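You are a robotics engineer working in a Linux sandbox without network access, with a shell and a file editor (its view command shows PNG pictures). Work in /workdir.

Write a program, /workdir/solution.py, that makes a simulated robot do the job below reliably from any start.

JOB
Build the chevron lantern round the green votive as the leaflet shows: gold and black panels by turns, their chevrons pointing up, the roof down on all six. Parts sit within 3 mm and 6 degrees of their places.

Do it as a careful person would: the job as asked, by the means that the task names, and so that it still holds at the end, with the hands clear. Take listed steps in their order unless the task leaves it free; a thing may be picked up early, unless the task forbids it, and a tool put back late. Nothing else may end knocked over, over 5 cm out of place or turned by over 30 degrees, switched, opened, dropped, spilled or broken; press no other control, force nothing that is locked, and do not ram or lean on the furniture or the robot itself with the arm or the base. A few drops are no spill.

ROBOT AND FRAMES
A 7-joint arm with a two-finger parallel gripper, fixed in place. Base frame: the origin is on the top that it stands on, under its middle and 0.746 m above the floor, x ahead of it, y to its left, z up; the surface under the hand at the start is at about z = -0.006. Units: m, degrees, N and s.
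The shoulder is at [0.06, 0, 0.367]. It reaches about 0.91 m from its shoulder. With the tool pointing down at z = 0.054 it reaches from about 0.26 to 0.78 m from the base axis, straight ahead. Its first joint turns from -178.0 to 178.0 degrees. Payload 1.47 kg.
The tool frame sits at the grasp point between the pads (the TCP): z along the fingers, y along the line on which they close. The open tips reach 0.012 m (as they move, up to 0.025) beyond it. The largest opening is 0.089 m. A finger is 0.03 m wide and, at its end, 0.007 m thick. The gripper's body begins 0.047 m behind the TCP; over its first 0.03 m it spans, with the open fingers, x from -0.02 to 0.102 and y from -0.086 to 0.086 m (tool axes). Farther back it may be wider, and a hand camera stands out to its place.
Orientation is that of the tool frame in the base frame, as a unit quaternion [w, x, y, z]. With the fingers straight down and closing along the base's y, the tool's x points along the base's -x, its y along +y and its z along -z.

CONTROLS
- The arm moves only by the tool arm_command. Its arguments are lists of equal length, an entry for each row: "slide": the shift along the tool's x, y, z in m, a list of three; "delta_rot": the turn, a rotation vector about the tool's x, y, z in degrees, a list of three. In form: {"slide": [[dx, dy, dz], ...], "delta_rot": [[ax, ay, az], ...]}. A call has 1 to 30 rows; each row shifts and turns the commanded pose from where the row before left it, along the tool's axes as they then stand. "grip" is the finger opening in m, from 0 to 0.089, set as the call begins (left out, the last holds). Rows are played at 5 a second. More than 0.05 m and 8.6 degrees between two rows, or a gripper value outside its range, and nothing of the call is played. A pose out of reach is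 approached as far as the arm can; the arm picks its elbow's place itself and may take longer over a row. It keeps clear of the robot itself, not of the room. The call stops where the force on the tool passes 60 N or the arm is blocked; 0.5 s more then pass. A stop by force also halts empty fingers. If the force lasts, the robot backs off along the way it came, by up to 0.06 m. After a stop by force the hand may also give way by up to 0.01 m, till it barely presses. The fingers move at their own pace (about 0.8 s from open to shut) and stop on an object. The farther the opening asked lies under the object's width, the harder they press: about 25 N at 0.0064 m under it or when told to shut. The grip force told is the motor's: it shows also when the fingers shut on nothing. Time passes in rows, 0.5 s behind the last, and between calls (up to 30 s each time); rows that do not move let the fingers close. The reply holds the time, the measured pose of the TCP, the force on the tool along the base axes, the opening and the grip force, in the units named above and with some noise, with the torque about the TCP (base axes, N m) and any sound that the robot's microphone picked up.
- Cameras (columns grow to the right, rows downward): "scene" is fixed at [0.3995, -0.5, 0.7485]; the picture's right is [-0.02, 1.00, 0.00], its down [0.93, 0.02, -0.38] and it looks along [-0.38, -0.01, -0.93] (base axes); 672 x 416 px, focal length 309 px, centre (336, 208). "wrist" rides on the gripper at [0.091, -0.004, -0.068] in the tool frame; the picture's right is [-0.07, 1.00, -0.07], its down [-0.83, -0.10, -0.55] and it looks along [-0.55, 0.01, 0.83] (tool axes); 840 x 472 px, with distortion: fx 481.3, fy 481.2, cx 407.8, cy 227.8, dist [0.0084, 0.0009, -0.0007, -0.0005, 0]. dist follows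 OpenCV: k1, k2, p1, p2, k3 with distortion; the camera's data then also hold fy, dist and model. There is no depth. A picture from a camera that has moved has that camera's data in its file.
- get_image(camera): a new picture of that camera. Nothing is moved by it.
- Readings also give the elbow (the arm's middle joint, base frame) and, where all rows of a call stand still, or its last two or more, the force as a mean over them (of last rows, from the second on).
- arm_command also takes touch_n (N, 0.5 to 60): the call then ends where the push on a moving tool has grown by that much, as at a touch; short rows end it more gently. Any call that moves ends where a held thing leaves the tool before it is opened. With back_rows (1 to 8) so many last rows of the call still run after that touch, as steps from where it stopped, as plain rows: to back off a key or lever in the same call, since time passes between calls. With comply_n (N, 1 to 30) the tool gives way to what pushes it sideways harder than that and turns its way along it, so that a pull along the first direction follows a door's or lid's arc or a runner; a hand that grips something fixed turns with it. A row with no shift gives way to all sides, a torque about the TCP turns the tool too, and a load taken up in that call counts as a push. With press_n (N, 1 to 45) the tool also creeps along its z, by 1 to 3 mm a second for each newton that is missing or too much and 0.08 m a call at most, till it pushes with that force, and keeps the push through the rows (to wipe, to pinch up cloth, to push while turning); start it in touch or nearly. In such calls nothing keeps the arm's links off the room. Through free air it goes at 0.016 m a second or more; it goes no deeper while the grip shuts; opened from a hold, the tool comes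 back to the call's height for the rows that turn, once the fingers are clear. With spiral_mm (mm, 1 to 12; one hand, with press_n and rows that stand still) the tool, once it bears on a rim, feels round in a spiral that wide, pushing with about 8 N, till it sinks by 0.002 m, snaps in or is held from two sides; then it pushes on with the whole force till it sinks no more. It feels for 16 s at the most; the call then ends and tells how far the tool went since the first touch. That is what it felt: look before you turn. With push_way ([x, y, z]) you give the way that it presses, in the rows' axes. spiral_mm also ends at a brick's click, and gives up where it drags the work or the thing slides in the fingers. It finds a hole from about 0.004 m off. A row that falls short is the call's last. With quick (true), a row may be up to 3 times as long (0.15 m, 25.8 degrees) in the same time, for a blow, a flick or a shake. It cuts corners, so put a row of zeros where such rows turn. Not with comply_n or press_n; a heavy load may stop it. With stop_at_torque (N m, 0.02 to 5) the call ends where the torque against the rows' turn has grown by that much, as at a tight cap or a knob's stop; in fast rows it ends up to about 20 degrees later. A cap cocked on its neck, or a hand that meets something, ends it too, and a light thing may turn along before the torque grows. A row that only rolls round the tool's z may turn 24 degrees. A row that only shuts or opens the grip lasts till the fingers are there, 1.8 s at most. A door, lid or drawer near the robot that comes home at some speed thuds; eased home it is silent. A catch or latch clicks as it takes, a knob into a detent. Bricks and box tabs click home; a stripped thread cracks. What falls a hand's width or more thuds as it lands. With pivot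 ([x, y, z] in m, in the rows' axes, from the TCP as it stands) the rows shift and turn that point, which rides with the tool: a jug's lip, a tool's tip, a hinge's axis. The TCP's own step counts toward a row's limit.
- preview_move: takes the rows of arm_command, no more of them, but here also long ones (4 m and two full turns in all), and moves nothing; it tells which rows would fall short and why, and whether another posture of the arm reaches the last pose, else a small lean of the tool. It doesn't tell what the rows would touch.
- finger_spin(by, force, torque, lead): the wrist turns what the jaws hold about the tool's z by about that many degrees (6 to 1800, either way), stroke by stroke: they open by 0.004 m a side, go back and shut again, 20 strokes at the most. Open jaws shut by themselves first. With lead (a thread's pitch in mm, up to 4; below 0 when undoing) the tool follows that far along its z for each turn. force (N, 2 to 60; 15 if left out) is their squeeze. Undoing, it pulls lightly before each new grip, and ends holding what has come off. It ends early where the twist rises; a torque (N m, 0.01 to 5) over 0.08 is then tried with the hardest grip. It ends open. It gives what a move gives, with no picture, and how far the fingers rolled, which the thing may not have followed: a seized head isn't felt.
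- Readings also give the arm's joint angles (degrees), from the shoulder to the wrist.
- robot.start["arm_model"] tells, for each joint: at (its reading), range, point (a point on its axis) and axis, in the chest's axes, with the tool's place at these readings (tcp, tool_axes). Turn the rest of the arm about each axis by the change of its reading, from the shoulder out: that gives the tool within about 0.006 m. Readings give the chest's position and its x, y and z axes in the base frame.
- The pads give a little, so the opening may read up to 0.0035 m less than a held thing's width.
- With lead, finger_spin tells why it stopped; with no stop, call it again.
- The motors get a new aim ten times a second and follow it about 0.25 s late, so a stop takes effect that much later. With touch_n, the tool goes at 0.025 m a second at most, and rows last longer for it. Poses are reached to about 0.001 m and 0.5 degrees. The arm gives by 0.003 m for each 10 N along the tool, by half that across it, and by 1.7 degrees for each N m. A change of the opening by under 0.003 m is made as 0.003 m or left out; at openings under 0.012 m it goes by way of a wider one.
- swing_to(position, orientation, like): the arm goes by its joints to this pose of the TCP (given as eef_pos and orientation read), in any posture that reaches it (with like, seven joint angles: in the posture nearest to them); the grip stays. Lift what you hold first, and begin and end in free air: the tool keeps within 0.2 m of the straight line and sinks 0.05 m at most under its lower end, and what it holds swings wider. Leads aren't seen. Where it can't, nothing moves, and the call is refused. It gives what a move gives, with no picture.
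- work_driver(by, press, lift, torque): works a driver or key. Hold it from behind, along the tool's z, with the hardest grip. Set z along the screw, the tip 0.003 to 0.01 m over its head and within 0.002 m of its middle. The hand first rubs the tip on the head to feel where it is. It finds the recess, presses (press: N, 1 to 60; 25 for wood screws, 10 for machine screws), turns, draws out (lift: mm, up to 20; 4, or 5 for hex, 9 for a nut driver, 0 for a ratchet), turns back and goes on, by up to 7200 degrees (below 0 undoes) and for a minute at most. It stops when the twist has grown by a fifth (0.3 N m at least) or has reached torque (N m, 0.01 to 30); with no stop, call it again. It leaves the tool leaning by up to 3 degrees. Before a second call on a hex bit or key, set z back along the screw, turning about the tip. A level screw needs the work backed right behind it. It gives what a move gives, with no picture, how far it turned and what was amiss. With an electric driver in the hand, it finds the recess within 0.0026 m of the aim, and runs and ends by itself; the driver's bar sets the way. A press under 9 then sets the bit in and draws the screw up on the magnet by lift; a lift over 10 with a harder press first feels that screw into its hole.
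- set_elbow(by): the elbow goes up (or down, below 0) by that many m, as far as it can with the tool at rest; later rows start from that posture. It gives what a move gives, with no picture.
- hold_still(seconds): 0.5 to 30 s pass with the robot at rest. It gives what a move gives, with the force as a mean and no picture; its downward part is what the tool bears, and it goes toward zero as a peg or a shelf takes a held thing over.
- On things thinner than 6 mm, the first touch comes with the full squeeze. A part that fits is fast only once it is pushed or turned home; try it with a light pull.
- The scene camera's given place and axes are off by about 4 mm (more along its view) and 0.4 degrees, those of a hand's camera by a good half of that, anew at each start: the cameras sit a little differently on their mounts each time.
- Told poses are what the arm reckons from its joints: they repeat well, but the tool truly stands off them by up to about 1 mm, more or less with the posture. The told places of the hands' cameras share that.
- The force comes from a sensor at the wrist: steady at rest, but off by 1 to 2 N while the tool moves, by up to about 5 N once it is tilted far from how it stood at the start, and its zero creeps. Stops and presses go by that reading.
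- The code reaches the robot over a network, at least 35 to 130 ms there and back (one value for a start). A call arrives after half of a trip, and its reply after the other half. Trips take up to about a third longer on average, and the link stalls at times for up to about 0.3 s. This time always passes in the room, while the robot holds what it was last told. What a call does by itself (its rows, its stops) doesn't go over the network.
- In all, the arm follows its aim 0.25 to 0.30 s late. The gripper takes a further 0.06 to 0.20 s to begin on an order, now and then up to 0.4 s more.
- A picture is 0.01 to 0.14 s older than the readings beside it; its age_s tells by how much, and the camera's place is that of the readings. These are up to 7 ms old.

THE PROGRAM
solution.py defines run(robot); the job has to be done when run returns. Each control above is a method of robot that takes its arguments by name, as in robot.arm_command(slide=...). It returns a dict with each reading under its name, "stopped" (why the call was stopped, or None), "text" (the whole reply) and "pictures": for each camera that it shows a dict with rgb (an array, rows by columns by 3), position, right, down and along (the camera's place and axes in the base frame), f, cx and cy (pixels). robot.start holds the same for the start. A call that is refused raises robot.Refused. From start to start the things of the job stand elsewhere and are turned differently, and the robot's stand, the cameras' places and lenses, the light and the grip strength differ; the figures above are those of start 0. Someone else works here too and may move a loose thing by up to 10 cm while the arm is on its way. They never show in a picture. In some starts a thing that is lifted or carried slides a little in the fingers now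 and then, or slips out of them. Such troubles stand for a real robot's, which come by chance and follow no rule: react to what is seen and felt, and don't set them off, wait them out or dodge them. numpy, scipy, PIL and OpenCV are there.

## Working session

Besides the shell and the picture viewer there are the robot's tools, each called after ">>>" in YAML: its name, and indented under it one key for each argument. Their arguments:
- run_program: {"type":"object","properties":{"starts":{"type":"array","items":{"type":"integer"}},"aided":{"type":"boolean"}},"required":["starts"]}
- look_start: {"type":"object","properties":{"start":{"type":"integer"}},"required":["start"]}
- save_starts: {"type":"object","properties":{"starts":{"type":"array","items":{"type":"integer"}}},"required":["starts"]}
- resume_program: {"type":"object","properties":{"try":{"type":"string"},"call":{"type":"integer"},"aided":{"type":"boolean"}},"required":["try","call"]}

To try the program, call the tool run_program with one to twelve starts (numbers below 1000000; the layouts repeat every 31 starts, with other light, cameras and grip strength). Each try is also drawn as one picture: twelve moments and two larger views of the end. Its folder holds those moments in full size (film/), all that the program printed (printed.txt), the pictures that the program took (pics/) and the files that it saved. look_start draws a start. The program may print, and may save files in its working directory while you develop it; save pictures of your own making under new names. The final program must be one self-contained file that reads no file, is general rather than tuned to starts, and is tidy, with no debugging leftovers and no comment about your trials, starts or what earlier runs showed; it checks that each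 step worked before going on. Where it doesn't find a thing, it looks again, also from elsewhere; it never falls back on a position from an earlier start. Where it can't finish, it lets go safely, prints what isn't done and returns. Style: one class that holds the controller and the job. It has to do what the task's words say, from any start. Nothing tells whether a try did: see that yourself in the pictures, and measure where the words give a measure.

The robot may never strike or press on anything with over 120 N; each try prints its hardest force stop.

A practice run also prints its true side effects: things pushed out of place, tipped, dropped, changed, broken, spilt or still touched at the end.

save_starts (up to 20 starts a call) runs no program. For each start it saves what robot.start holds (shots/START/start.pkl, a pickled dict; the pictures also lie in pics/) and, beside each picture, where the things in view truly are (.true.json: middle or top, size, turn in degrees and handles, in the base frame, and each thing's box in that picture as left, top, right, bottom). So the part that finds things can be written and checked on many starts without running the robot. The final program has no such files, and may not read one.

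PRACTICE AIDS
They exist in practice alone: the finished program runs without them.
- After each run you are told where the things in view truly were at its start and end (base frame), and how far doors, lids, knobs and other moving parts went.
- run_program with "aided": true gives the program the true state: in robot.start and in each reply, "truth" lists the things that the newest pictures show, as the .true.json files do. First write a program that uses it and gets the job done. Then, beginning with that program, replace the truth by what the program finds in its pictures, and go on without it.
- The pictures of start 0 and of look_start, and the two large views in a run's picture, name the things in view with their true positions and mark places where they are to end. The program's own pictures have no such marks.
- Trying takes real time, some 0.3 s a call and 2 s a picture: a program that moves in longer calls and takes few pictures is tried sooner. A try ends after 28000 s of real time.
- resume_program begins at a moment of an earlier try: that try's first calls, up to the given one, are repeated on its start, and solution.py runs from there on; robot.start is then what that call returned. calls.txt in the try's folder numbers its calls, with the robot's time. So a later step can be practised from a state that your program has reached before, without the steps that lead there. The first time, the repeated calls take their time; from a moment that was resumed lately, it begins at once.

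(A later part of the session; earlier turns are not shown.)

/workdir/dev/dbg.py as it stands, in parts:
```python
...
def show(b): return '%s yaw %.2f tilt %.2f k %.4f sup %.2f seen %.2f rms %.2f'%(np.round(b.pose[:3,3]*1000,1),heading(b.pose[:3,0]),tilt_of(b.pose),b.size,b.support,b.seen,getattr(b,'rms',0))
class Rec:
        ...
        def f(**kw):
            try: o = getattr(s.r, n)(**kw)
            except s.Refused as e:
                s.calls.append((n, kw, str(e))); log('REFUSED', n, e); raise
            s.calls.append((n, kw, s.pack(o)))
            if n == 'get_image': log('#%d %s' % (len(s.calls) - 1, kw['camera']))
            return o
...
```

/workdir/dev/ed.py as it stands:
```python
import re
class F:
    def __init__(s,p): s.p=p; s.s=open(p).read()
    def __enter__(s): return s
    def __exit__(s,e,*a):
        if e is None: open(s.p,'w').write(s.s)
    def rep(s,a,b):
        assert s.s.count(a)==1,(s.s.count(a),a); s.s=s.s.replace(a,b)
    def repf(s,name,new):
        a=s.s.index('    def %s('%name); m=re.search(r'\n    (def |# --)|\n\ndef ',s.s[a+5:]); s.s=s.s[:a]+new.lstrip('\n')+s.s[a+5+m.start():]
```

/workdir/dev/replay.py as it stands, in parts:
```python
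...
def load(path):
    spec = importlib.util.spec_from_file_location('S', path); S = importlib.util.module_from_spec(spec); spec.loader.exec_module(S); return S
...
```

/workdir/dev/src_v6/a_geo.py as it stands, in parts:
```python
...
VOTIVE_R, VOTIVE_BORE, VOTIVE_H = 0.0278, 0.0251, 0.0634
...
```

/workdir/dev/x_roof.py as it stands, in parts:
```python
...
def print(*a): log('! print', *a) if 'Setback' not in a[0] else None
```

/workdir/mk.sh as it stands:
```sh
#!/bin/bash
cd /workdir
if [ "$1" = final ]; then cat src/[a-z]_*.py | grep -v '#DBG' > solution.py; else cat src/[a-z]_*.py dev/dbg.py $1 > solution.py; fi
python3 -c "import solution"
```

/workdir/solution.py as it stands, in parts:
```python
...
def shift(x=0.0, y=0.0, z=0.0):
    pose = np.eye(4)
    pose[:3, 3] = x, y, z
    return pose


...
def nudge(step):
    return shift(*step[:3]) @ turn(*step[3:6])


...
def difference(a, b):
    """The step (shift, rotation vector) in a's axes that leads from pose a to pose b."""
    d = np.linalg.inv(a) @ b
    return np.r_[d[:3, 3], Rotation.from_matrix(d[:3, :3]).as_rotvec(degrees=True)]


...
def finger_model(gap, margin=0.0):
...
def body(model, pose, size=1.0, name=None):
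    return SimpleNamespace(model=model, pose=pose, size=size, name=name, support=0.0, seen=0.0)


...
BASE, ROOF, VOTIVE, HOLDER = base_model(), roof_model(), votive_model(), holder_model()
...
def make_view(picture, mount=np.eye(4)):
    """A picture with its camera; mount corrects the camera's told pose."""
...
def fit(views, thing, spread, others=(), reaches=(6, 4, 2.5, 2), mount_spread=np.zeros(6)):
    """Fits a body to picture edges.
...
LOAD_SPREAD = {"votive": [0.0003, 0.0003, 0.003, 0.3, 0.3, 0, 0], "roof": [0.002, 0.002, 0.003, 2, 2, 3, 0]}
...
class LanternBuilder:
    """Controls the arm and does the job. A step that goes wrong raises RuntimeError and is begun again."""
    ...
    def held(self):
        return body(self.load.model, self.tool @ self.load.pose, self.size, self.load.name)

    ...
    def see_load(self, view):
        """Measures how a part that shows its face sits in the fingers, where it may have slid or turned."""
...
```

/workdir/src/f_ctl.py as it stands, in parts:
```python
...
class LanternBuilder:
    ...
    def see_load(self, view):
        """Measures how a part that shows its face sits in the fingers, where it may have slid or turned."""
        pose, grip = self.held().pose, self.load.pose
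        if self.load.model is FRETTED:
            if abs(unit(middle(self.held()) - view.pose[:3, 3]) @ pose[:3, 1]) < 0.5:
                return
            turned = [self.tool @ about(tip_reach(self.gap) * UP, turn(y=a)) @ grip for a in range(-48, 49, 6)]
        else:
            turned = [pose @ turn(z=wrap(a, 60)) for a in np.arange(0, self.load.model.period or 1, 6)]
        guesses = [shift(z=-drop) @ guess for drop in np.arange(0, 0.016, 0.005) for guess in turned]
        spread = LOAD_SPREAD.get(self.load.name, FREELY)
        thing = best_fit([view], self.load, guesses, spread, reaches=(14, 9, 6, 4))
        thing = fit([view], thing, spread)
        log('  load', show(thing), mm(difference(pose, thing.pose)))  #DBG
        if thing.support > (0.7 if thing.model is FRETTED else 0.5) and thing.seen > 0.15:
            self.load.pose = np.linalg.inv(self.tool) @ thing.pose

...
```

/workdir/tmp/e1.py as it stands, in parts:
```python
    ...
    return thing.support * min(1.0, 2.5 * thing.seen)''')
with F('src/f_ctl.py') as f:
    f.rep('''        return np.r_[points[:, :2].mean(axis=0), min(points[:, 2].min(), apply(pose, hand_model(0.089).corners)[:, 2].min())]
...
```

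View /workdir/runs/034_start154/film.png

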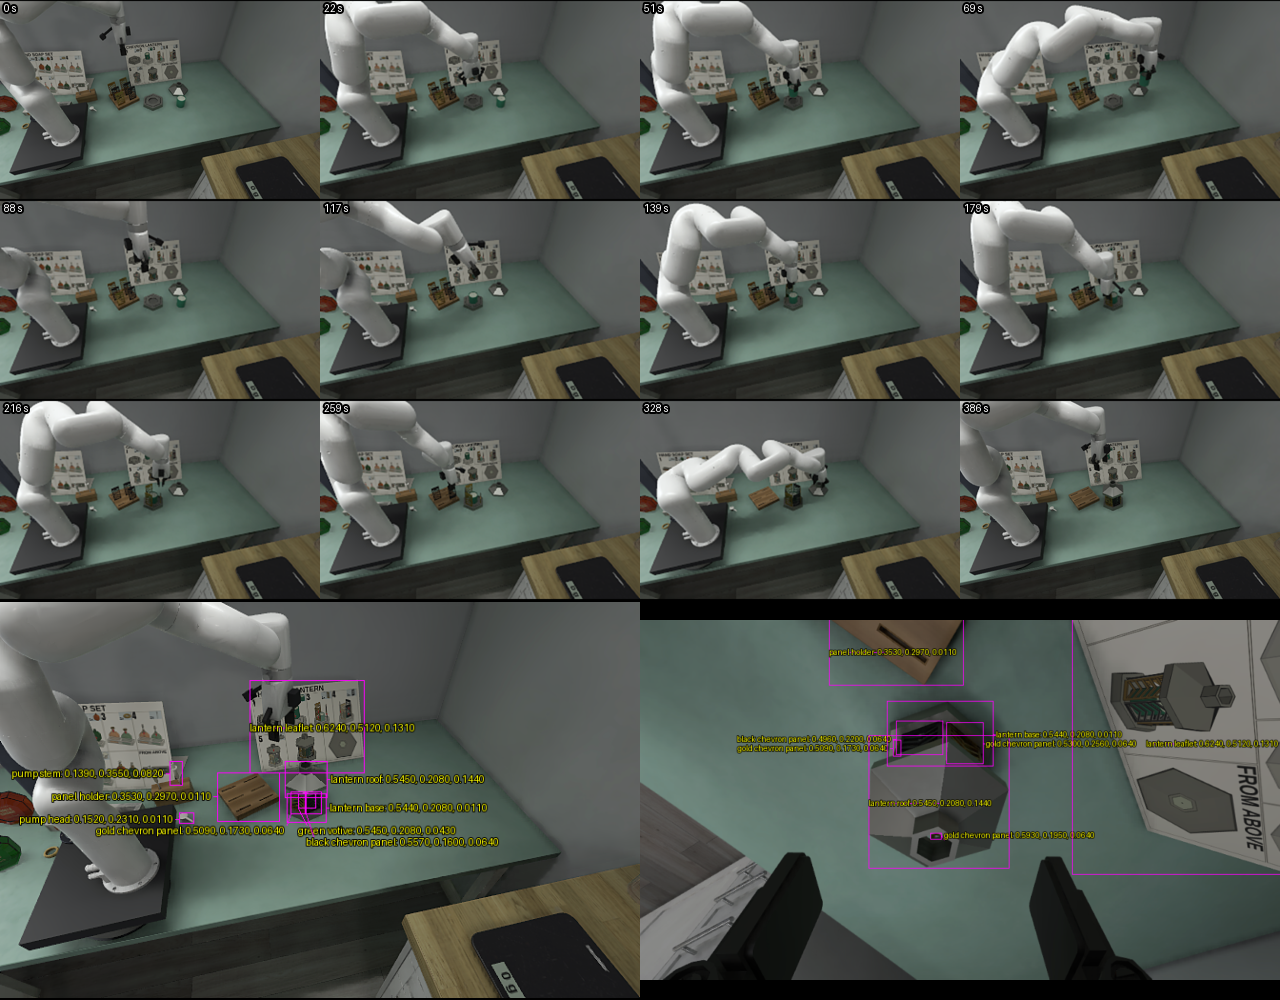

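```bash
cd /workdir && cat > dev/mont.py <<'E'
import sys,cv2,numpy as np
r=sys.argv[1]; ids=sys.argv[2].split(','); c=int(sys.argv[3]); s=float(sys.argv[4])
ims=[]
for i in ids:
    im=cv2.imread('runs/%s/pics/%03d_wrist.png'%(r,int(i))); im=cv2.resize(im,None,fx=s,fy=s,interpolation=cv2.INTER_AREA)
    cv2.putText(im,i,(5,22),0,0.7,(0,255,255),2); ims.append(im)
while len(ims)%c: ims.append(ims[0]*0)
cv2.imwrite('tmp/p.png',np.vstack([np.hstack(ims[i:i+c]) for i in range(0,len(ims),c)]))
E
python3 dev/mont.py 034_start154 27,32,35,40,81,85 2 0.75
```

```text
(no output)
```

View /workdir/tmp/p.png

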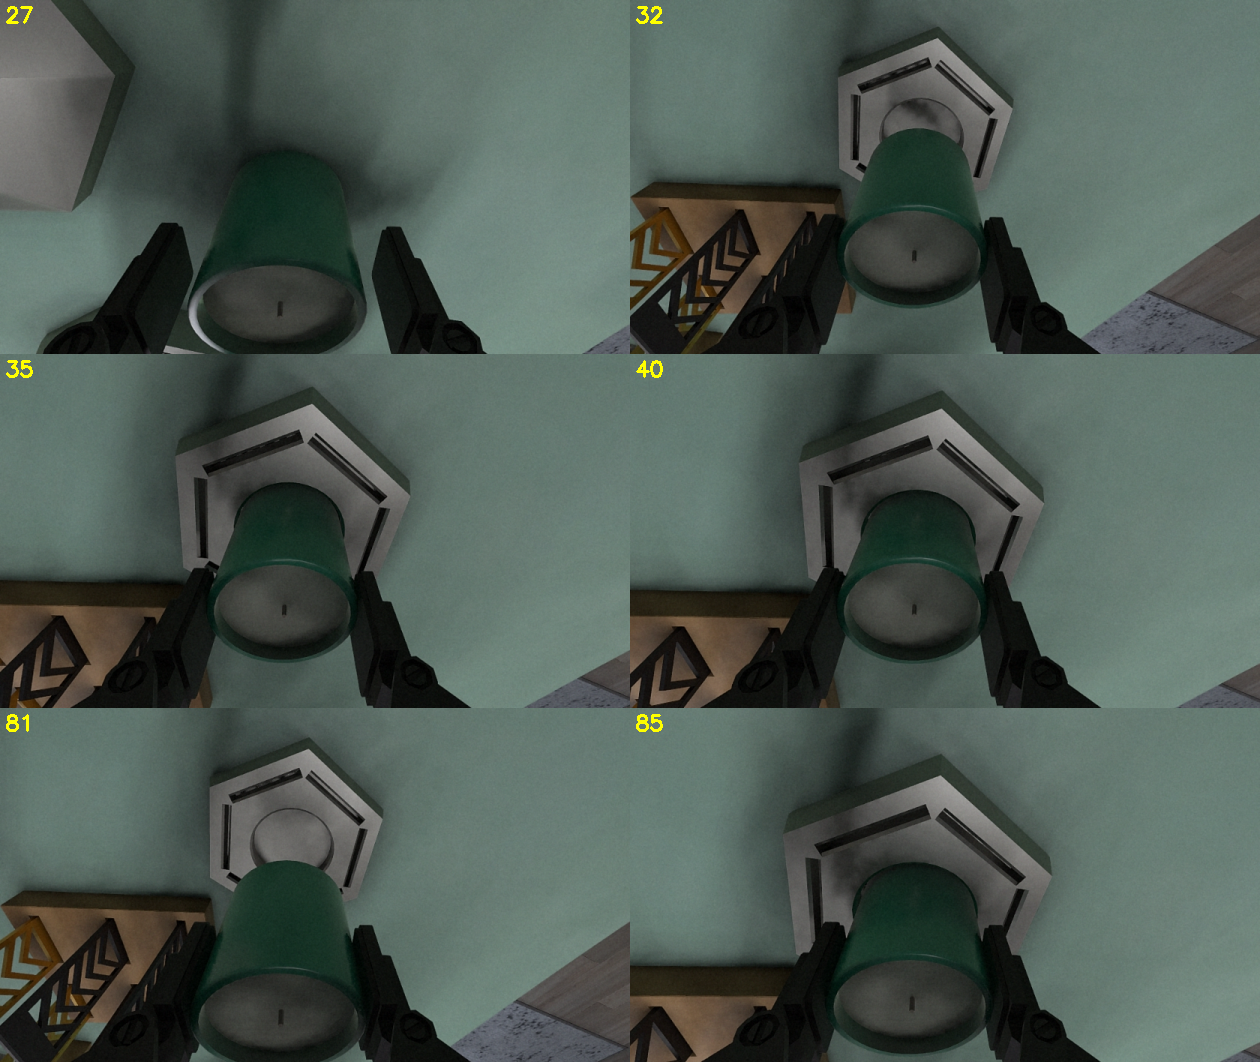

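```bash
cd /workdir && cp solution.py dev/final_034.py && ./mk.sh && echo ok
```

```text
ok
```

>>> run_program:
  starts: [154]

```text
start 154: the program ran to its end; ended at 806 s after 431 calls; force stops 0; side effects: none; picture: runs/035_start154/film.png
truly, at the start (base frame, m): green votive middle [0.719, 0.141, 0.033], turned -9.0 degrees; gold chevron panel middle [0.334, 0.229, 0.064], turned 22.0 degrees; black chevron panel middle [0.312, 0.283, 0.064], turned 22.0 degrees; gold chevron panel middle [0.369, 0.369, 0.064], turned 22.0 degrees; black chevron panel middle [0.413, 0.261, 0.064], turned 22.0 degrees; gold chevron panel middle [0.29, 0.337, 0.064], turned 22.0 degrees; black chevron panel middle [0.391, 0.315, 0.064], turned 22.0 degrees; lantern roof middle [0.755, 0.287, 0.032], turned 101.0 degrees; panel holder middle [0.353, 0.297, 0.011], turned 22.0 degrees; pump stem middle [0.139, 0.355, 0.082], turned 6.0 degrees; lantern leaflet middle [0.624, 0.512, 0.131], turned -1.0 degrees; lantern base middle [0.544, 0.208, 0.011], turned 16.0 degrees; pump stem middle [0.073, 0.35, 0.082], turned 6.0 degrees; pump holder middle [0.107, 0.352, 0.03], turned 6.0 degrees; pump head middle [0.152, 0.231, 0.011], turned 46.0 degrees
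truly, at the end (base frame, m): green votive middle [0.545, 0.208, 0.043], turned 0.0 degrees; gold chevron panel middle [0.593, 0.195, 0.064], turned 76.0 degrees; gold chevron panel middle [0.53, 0.256, 0.064], turned 16.0 degrees; black chevron panel middle [0.558, 0.16, 0.064], turned 16.0 degrees; gold chevron panel middle [0.509, 0.172, 0.064], turned -44.0 degrees; black chevron panel middle [0.495, 0.22, 0.064], turned 76.0 degrees; lantern roof middle [0.545, 0.208, 0.144], turned 76.0 degrees; lantern base middle [0.544, 0.208, 0.011], turned 16.0 degrees; panel holder middle [0.353, 0.297, 0.011], turned 22.0 degrees; lantern leaflet middle [0.624, 0.512, 0.131], turned -1.0 degrees; pump stem middle [0.139, 0.355, 0.082], turned 6.0 degrees; pump head middle [0.143, 0.225, 0.011], turned 26.0 degrees
Setback: a part slipped out of the fingers
Setback: a fallen part has to be gripped anew
Setback: a part slipped out of the fingers
Setback: a fallen part has to be gripped anew
The lantern is built.
```

```bash
cd /workdir && grep -n -E "clasp|load|votive down|!|seated" runs/035_start154/log.txt | head -30 | cut -c1-200
```

```text
45:clasp gap 0.0596 want 0.0594 [0. 0. 0.2] [-0.42 0.08 0.08 0.06 0.12 0.12] [15.6 62.5 -5.7 67. 6.6 50.6 -3.1]
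48:  load [544.2 207.1 99.6] yaw 11.13 tilt 0.19 k 1.0678 sup 0.86 seen 0.59 rms 0.57 [-0.72 0.01 0.06 0.19 0.09 0. ]
52:  load [545.9 208.4 10.2] yaw 11.15 tilt 0.48 k 1.0678 sup 0.75 seen 0.59 rms 0.61 [ 0.46 0.4 0. 0.24 -0.16 0. ]
53:votive down at [ 0.71 0.18 -0.39 0.12 0.46 0.01]
57:seated votive [546. 207.6 9.8] yaw 15.93 tilt 0.00 k 1.0678 sup 0.79 seen 1.00 rms 0.55 [ 0.88 -0.06 -0.08 0. 0. -0. ]
66:clasp gap 0.0032 want 0.0030 [0.2 0.2 0.2] [-0.41 -0.23 0.25 -0.11 0.06 -0.2 ] [ 38.5 24.6 10.9 125.9 -9.2 30.1 34. ]
84:clasp gap 0.0032 want 0.0030 [ 0.1 -0.1 0.2] [ 0.04 0.01 0.16 -0.02 0.19 0.06] [ 41.4 14.9 12.8 142. -8.4 23.6 39.5]
90:! insertion failed ('base', 2) [ 0.27 0.1 -12.11 -0.23 -0.01 -0.07]
108:clasp gap 0.0032 want 0.0030 [0. 0.3 0.2] [-0.47 0.03 -0.07 -0.04 0.33 0.16] [ 31.1 7.7 7.7 152.5 -3.5 19.6 19.9]
126:clasp gap 0.0032 want 0.0030 [0. 0.4 0.4] [ 0.02 -0.35 -0.47 -0.15 0.2 -0.2 ] [ 42.3 20.8 0.9 131.5 -0.9 27.5 21.5]
144:clasp gap 0.0032 want 0.0030 [-0.1 0.3 0.2] [0.17 0.1 0.1 0.09 0.16 0.03] [ 39. 18.6 -2.9 135.4 2.3 25.9 12.1]
162:clasp gap 0.0032 want 0.0030 [-0.1 0. 0.2] [-0.02 -0.11 0.31 0.14 -0.07 0.03] [ 45.1 10.8 2.5 148. -0.8 21.3 26.1]
163:! lost 256.2 [0.3161 0.2806 0.2647] stopped in row 5: the held thing left the tool; the commanded pose is now the measured one
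164:! setback t256 place_panels a part slipped out of the fingers
204:clasp gap 0.0032 want 0.0030 [ 0.2 -0.2 0.3] [-0.2 0.67 -0.1 0.08 -0.12 0.21] [ 58.7 15.3 -1. 167.2 -4.8 -3. 39.5]
212:! setback t376 place_panels a fallen part has to be gripped anew
248:clasp gap 0.0511 want 0.0513 [ 0.4 -0.6 2.6] [ 0.38 -0.25 -0.62 0.07 0.14 0.14] [ -6.5 34.3 2.6 129.6 19. 49.2 11.5]
254:! lost 476.1 [0.3776 0.1093 0.0951] the held thing left the tool; the commanded pose is now the measured one
255:! setback t476 place_panels a part slipped out of the fingers
292:clasp gap 0.0511 want 0.0513 [ 0.6 -0.2 1.5] [ 0.45 1.1 -0.44 0.1 -0. -0.03] [ 26.8 30.2 -12.3 138.3 -97.6 2.4 132.5]
295:  load [370.3 150.5 25.2] yaw 71.98 tilt 89.49 k 1.0678 sup 0.97 seen 0.87 rms 0.29 [-1.18 -0.2 -1.32 -0.32 0.38 0.18]
301:! setback t590 place_panels a fallen part has to be gripped anew
337:clasp gap 0.0511 want 0.0513 [0.7 0.1 2.1] [ 0.18 0.23 -0.33 0.26 -0.1 -0. ] [ 27. 34.3 -5.4 137. -58.3 46.2 167.2]
340:  load [391.6 -58.7 26.1] yaw 180.00 tilt 89.86 k 1.0678 sup 0.90 seen 0.62 rms 0.38 [-0.19 -0.18 1.9 -0.27 0.18 -0.2 ]
347:  load [291.4 334. 60.6] yaw 22.17 tilt 0.22 k 1.0678 sup 1.00 seen 0.62 rms 0.20 [ 0.04 -0.04 0.01 0.06 -0.03 0.01]
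363:clasp gap 0.0032 want 0.0030 [0. 0. 0.4] [ 0.01 -0.32 0. 0.04 -0.22 -0.05] [ 51.4 14.6 3.6 141.7 -2. 23.9 34.7]
391:clasp gap 0.0383 want 0.0384 [-0.3 -0.2 0.6] [ 0.33 0.46 -0.43 -0.03 -0.06 0.04] [ 24.1 71.1 -5.6 50.8 12.2 47.3 -25.5]
394:  load [756. 286.3 19.9] yaw 40.90 tilt 0.21 k 1.0678 sup 0.86 seen 0.75 rms 0.25 [-0.31 -0.34 0.59 0.01 0.11 0.03]
397:  load [545.9 207.2 157.6] yaw 16.10 tilt 0.27 k 1.0678 sup 0.87 seen 0.75 rms 0.27 [-0.02 0. -0.04 -0. 0. -0.01]
```

```bash
cd /workdir && grep -E "^calib" runs/035_start154/log.txt; sed -n 42,44p runs/035_start154/log.txt | cut -c1-200; cat runs/034_start154/pics/032_wrist.json; sed -n 163,215p runs/035_start154/log.txt | grep -v "panel holder\|panel base\|look t" | cut -c1-200
```

```text
calib [544.9 207.8 0.2] yaw 15.95 tilt 0.00 k 1.0678 sup 0.99 seen 1.00 rms 0.23 [ 1.6 0.38 -6.7 0.12 0.15 -0.15]
#21 wrist
  look t44 aim err [ 0.07 0.26 0.75 -0.13 0.3 0.12] [15.7 62.6 -5.7 66.9 6.6 50.6 -3.1]
  refit votive [719.3 141. 0.5] yaw 0.00 tilt 0.00 k 1.0678 sup 0.73 seen 0.82 rms 0.74 moved [-0.38 -0.01 0. 0. 0. 0. ]
{"position": [0.6278, 0.2398, 0.2181], "right": [0.443, -0.8957, 0.0362], "down": [-0.7637, -0.3559, 0.5385], "along": [-0.4695, -0.2663, -0.8418], "f": 378.5, "cx": 419.6, "cy": 240.3, "fy": 380.0, "dist": [0.0146, 0.0046, 0.0017, -0.0012, 0], "model": "radial", "age_s": 0.031}! lost 256.2 [0.3161 0.2806 0.2647] stopped in row 5: the held thing left the tool; the commanded pose is now the measured one
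! setback t256 place_panels a part slipped out of the fingers
#135 wrist
#137 wrist
#139 wrist
  refit holder [354. 296.1 -0.5] yaw 22.14 tilt 0.00 k 1.0678 sup 0.97 seen 1.00 rms 0.47 moved [ 0.26 -0.67 0. 0. 0. 0.01]
  refit base [545.8 208. 0.2] yaw 15.91 tilt 0.00 k 1.0678 sup 0.94 seen 0.23 rms 0.41 moved [ 0.86 -0.25 0.01 0. 0. -0.04]
  cand roof [([0.747, 0.285], 0.78, 0.9), ([0.54, 0.215], 0.76, 0.76), ([0.763, 0.226], 0.18, 0.31), ([-0.154, -0.036], 0.07, 0.16)]
#141 wrist
  cand roof [([0.757, 0.287], 0.9, 0.9), ([0.544, 0.205], 0.24, 0.43), ([0.792, 0.477], 0.17, 0.35), ([0.7, -0.189], 0.02, 0.05)]
found roof [756.6 287.1 0.3] yaw 40.92 tilt 0.00 k 1.0682 sup 0.90 seen 1.00 rms 0.24
  seek ['0.88 1.00', '0.70 0.99', '0.70 0.98', '0.64 1.00']
#143 wrist
#145 wrist
  seek ['0.89 1.00', '0.88 1.00', '0.88 1.00', '0.88 1.00']
stray [262.9 258.6 24.9] yaw 42.44 tilt 90.53 k 1.0678 sup 0.89 seen 1.00 rms 0.50 middle [0.209 0.235 0.024] roll -89 
#147 wrist
#149 wrist
#151 wrist
lay flat 0.4 140 [0.39 0.05 0. ] lean 36 room 0.11
grasp face lean 1 twist -36 then 90 cost 0.09 [-0.024 0. 0.07 ]
  swing over at 0.26 2
  swing over at 0.26 8
  swing over at 0.21 2
#168 wrist
  close [262.8 259. 24.9] yaw 88.50 tilt 90.53 k 1.0678 sup 0.85 seen 1.00 rms 0.45 [-0.01 -0.46 -0. 0.29 -0. -0.97]
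clasp gap 0.0032 want 0.0030 [ 0.2 -0.2 0.3] [-0.2 0.67 -0.1 0.08 -0.12 0.21] [ 58.7 15.3 -1. 167.2 -4.8 -3. 39.5]
#172 wrist
stand None
lay flat 0.4 140 [0.39 0.05 0. ] lean 36 room 0.11
  swing over at 0.21 2
  swing over at 0.21 7
  swing over at 0.21 4
! setback t376 place_panels a fallen part has to be gripped anew
#199 wrist
#201 wrist
```

```bash
cd /workdir && cat > dev/vslide.py <<'E'
import sys; sys.path.insert(0,'.')
import json, solution as S
from solution import *
mount=nudge(np.array([1.6e-3,0.38e-3,-6.7e-3,.12,.15,-.15])); k=1.0678
def V(i):
    p=json.load(open('runs/034_start154/pics/%03d_wrist.json'%i)); p['rgb']=cv2.imread('runs/034_start154/pics/%03d_wrist.png'%i)[...,::-1]
    return make_view(p,mount)
c=pickle.load(open('runs/035_start154/rec.pkl','rb'))
st=c[0][2]
for p in st['pictures'].values(): p['rgb']=cv2.imdecode(p['rgb'],1)
b=LanternBuilder(SimpleNamespace(start=st)); b.size=k; b.gap=0.0596
T=lambda v: v.told@np.linalg.inv(b.camera_on_tool)
v=V(27); b.load=body(VOTIVE,np.linalg.inv(T(v))@shift(.7193,.141,.0005),k,'votive')
for i in (32,35,37,40):
    v=V(i); b.tool=T(v); v.hiding=[body(finger_model(b.gap,0.002),b.tool)]
    if i==32:
        for d in np.arange(0,0.036,0.005):
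            t=fit([v],body(VOTIVE,shift(z=-d)@b.held().pose,k),LOAD_SPREAD['votive'],(),(14,9,6,4)); t=fit([v],t,LOAD_SPREAD['votive']); print(d,show(t),mm(difference(b.held().pose,t.pose)))
            t=fit([v],t,[.002,.002,.003,3,3,0,0],(),(14,9,6,4,2.5,2)); print('    free',show(t),mm(difference(b.held().pose,t.pose)))
    b.see_load(v); print(i,S.LOG[-1])
E
python3 dev/vslide.py
```

```text
0.0 [545.2 208.6 101.1] yaw 11.04 tilt 0.21 k 1.0678 sup 0.15 seen 0.56 rms 0.79 [ 0.23  0.38  1.72 -0.11  0.12  0.  ]
    free [548.  208.9 102.4] yaw 11.04 tilt 0.64 k 1.0678 sup 0.23 seen 0.56 rms 0.62 [ 2.99  0.21  3.02 -0.17 -0.72  0.  ]
0.005 [545.4 208.5  95. ] yaw 11.04 tilt 0.45 k 1.0678 sup 0.11 seen 0.76 rms 0.86 [ 0.38  0.23 -4.39  0.11  0.26  0.  ]
    free [548.3 209.2  96.1] yaw 11.04 tilt 0.89 k 1.0678 sup 0.19 seen 0.78 rms 0.58 [ 3.39  0.36 -3.32  0.07 -0.93 -0.  ]
0.01 [545.3 208.9  89.1] yaw 11.04 tilt 0.39 k 1.0678 sup 0.15 seen 0.80 rms 0.74 [  0.42   0.7  -10.25  -0.     0.27   0.  ]
    free [548.8 209.2  88.9] yaw 11.04 tilt 2.24 k 1.0678 sup 0.22 seen 0.79 rms 0.68 [  3.92   0.32 -10.47  -0.5   -2.29   0.  ]
0.015 [545.9 208.3  84.3] yaw 11.04 tilt 0.85 k 1.0678 sup 0.14 seen 0.82 rms 0.89 [  0.88  -0.07 -15.04   0.05   0.74  -0.  ]
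    free [548.7 209.3  80.3] yaw 11.04 tilt 1.47 k 1.0678 sup 0.56 seen 0.82 rms 0.58 [  3.86   0.37 -19.02  -0.04  -1.54  -0.  ]
0.02 [545.2 208.7  78.1] yaw 11.04 tilt 0.43 k 1.0678 sup 0.33 seen 0.83 rms 0.75 [  0.24   0.49 -21.3    0.11  -0.4   -0.  ]
    free [547.8 209.   77.3] yaw 11.03 tilt 2.41 k 1.0678 sup 0.66 seen 0.84 rms 0.63 [  2.88   0.23 -22.11   0.06  -2.48  -0.  ]
0.025 [547.2 208.9  77.5] yaw 11.04 tilt 0.37 k 1.0678 sup 0.82 seen 0.85 rms 0.65 [  2.31   0.27 -21.91   0.17  -0.2   -0.  ]
    free [548.5 209.3  78.1] yaw 11.04 tilt 0.63 k 1.0678 sup 0.83 seen 0.84 rms 0.57 [  3.57   0.38 -21.23   0.02  -0.68  -0.  ]
0.03 [544.3 208.   66.3] yaw 11.03 tilt 1.42 k 1.0678 sup 0.35 seen 0.88 rms 0.75 [ -0.74  -0.15 -33.11   0.21  -1.44  -0.  ]
    free [549.3 209.5  69.1] yaw 11.00 tilt 4.34 k 1.0678 sup 0.49 seen 0.88 rms 0.73 [  4.47   0.41 -30.24   0.72  -4.32   0.  ]
0.035 [545.7 209.   66.5] yaw 11.04 tilt 0.64 k 1.0678 sup 0.35 seen 0.86 rms 0.74 [  0.79   0.57 -32.87  -0.15   0.56   0.  ]
    free [548.1 209.1  69.6] yaw 11.04 tilt 0.37 k 1.0678 sup 0.46 seen 0.86 rms 0.63 [  3.25   0.24 -29.74  -0.32   0.26   0.  ]
32   load [545.2 208.6 101.1] yaw 11.04 tilt 0.21 k 1.0678 sup 0.15 seen 0.56 rms 0.79 [ 0.23 0.38 1.72 -0.11 0.12 0. ]
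35   load [543.4 209.1 41.1] yaw 11.32 tilt 0.55 k 1.0678 sup 0.18 seen 0.57 rms 0.67 [ 0.32 0.96 1.03 0.27 -0.08 -0. ]
37   load [545.1 209.2 18.1] yaw 11.28 tilt 0.93 k 1.0678 sup 0.23 seen 0.82 rms 0.74 [ 1.33 0.46 -14.01 -0. 0.68 0. ]
40   load [545.4 208.9 18.3] yaw 11.26 tilt 1.05 k 1.0678 sup 0.29 seen 0.83 rms 0.81 [ 1.54 0.38 -13.91 0.14 0.83 -0. ]
```

```bash
cd /workdir && cat > tmp/e2.py <<'E'
import sys; sys.path.insert(0,'dev')
from ed import F
with F('src/f_ctl.py') as f:
    f.rep('''        guesses = [shift(z=-drop) @ guess for drop in np.arange(0, 0.016, 0.005) for guess in turned]
''','''        slides = np.arange(0, VOTIVE_H / 2, 0.003) if self.load.model is VOTIVE else np.arange(0, 0.016, 0.005)
        guesses = [shift(z=-slide) @ guess for slide, guess in product(slides, turned)]
''')
E
python3 tmp/e2.py && ./mk.sh && python3 dev/vslide.py | tail -4; grep -h "^  load" runs/03[15]_*/log.txt | awk '{print}' | wc -l; sed -n 88,101p runs/035_start154/log.txt | cut -c1-160
```

```text
32   load [547.2 208.9 77.5] yaw 11.04 tilt 0.37 k 1.0678 sup 0.83 seen 0.85 rms 0.65 [ 2.31 0.28 -21.91 0.17 -0.2 -0. ]
35   load [546.3 209.1 19. ] yaw 11.32 tilt 0.06 k 1.0678 sup 0.88 seen 0.83 rms 0.55 [ 0.98 0.05 0.86 -0.26 -0.21 0. ]
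37   load [546.6 209.3 11.4] yaw 11.27 tilt 0.68 k 1.0678 sup 0.83 seen 0.84 rms 0.56 [-0.48 -0.07 0.29 -0.1 0.87 0. ]
40   load [546.5 209. 11.4] yaw 11.25 tilt 0.71 k 1.0678 sup 0.81 seen 0.83 rms 0.57 [-0.12 -0.01 -0.05 -0.04 0.09 0. ]
62
 slid -0.1 [0.3 0. 0.4]
 down at [ 0.27 0.1 3.99 -0.23 -0.01 -0.07] [-0.1 0.1 0.5] [ 22.2 23.7 -1.2 125.7 0.2 30.7 65.1]
! insertion failed ('base', 2) [ 0.27 0.1 -12.11 -0.23 -0.01 -0.07]
#65 wrist
  look t129 aim err [ 0.28 0.64 0.6 -0.2 0.19 0.03] [ 22.3 16.5 -1.3 125.4 0. 38.2 65.1]
  refit base [544.8 208. 0.2] yaw 15.99 tilt 0.00 k 1.0678 sup 0.97 seen 0.66 rms 0.19 moved [-0.02 0.09 -0. 0. 0. 0.02]
 slid 3.6 [-0.1 0. 0.5]
 down at [-0.05 0.53 0.09 0.02 -0.03 -0.05] [-0.2 -0.3 0.6] [ 23.3 23.6 -2.3 126. 1.1 30.3 64.4]
#73 wrist
  look t147 aim err [0.14 0.42 0.62 0.02 0.28 0.03] [ 23.6 14.4 -2.7 125.1 0.5 40.5 64.8]
  refit base [544.9 207.8 0.2] yaw 16.01 tilt 0.00 k 1.0678 sup 0.96 seen 0.68 rms 0.17 moved [ 0.04 -0.24 -0. 0. 0. 0.02]
   panel base 2 sup 0.83 seen 0.79 [-0.12 -0.03 -0.01 -0.09 0. 0.1 ]
#75 wrist
  look t150 aim err [-0.34 0.31 0.32 0.07 -0.01 0.06] [ 30.8 -3. 8.5 151.7 1.2 31.4 16.3]
```

```bash
cd /workdir && ./mk.sh final && python3 dev/lint.py && awk 'length>120' solution.py | wc -l && grep -n -i -E "open\(|pickle|truth|DBG|start [0-9]|trial[s ]|practice" solution.py; cp solution.py dev/final_036.py
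```

```text
unused def __init__
undefined set()
attrs never set set() never read set()
triple blanks 0 log 0 trailing 0
0
486:        trial = body(model, shift(*place) @ turn(z=yaw), size)
606:            trial = pattern_scores(layers, model, moved, turned, points, ways)
607:            better = trial > scores
```

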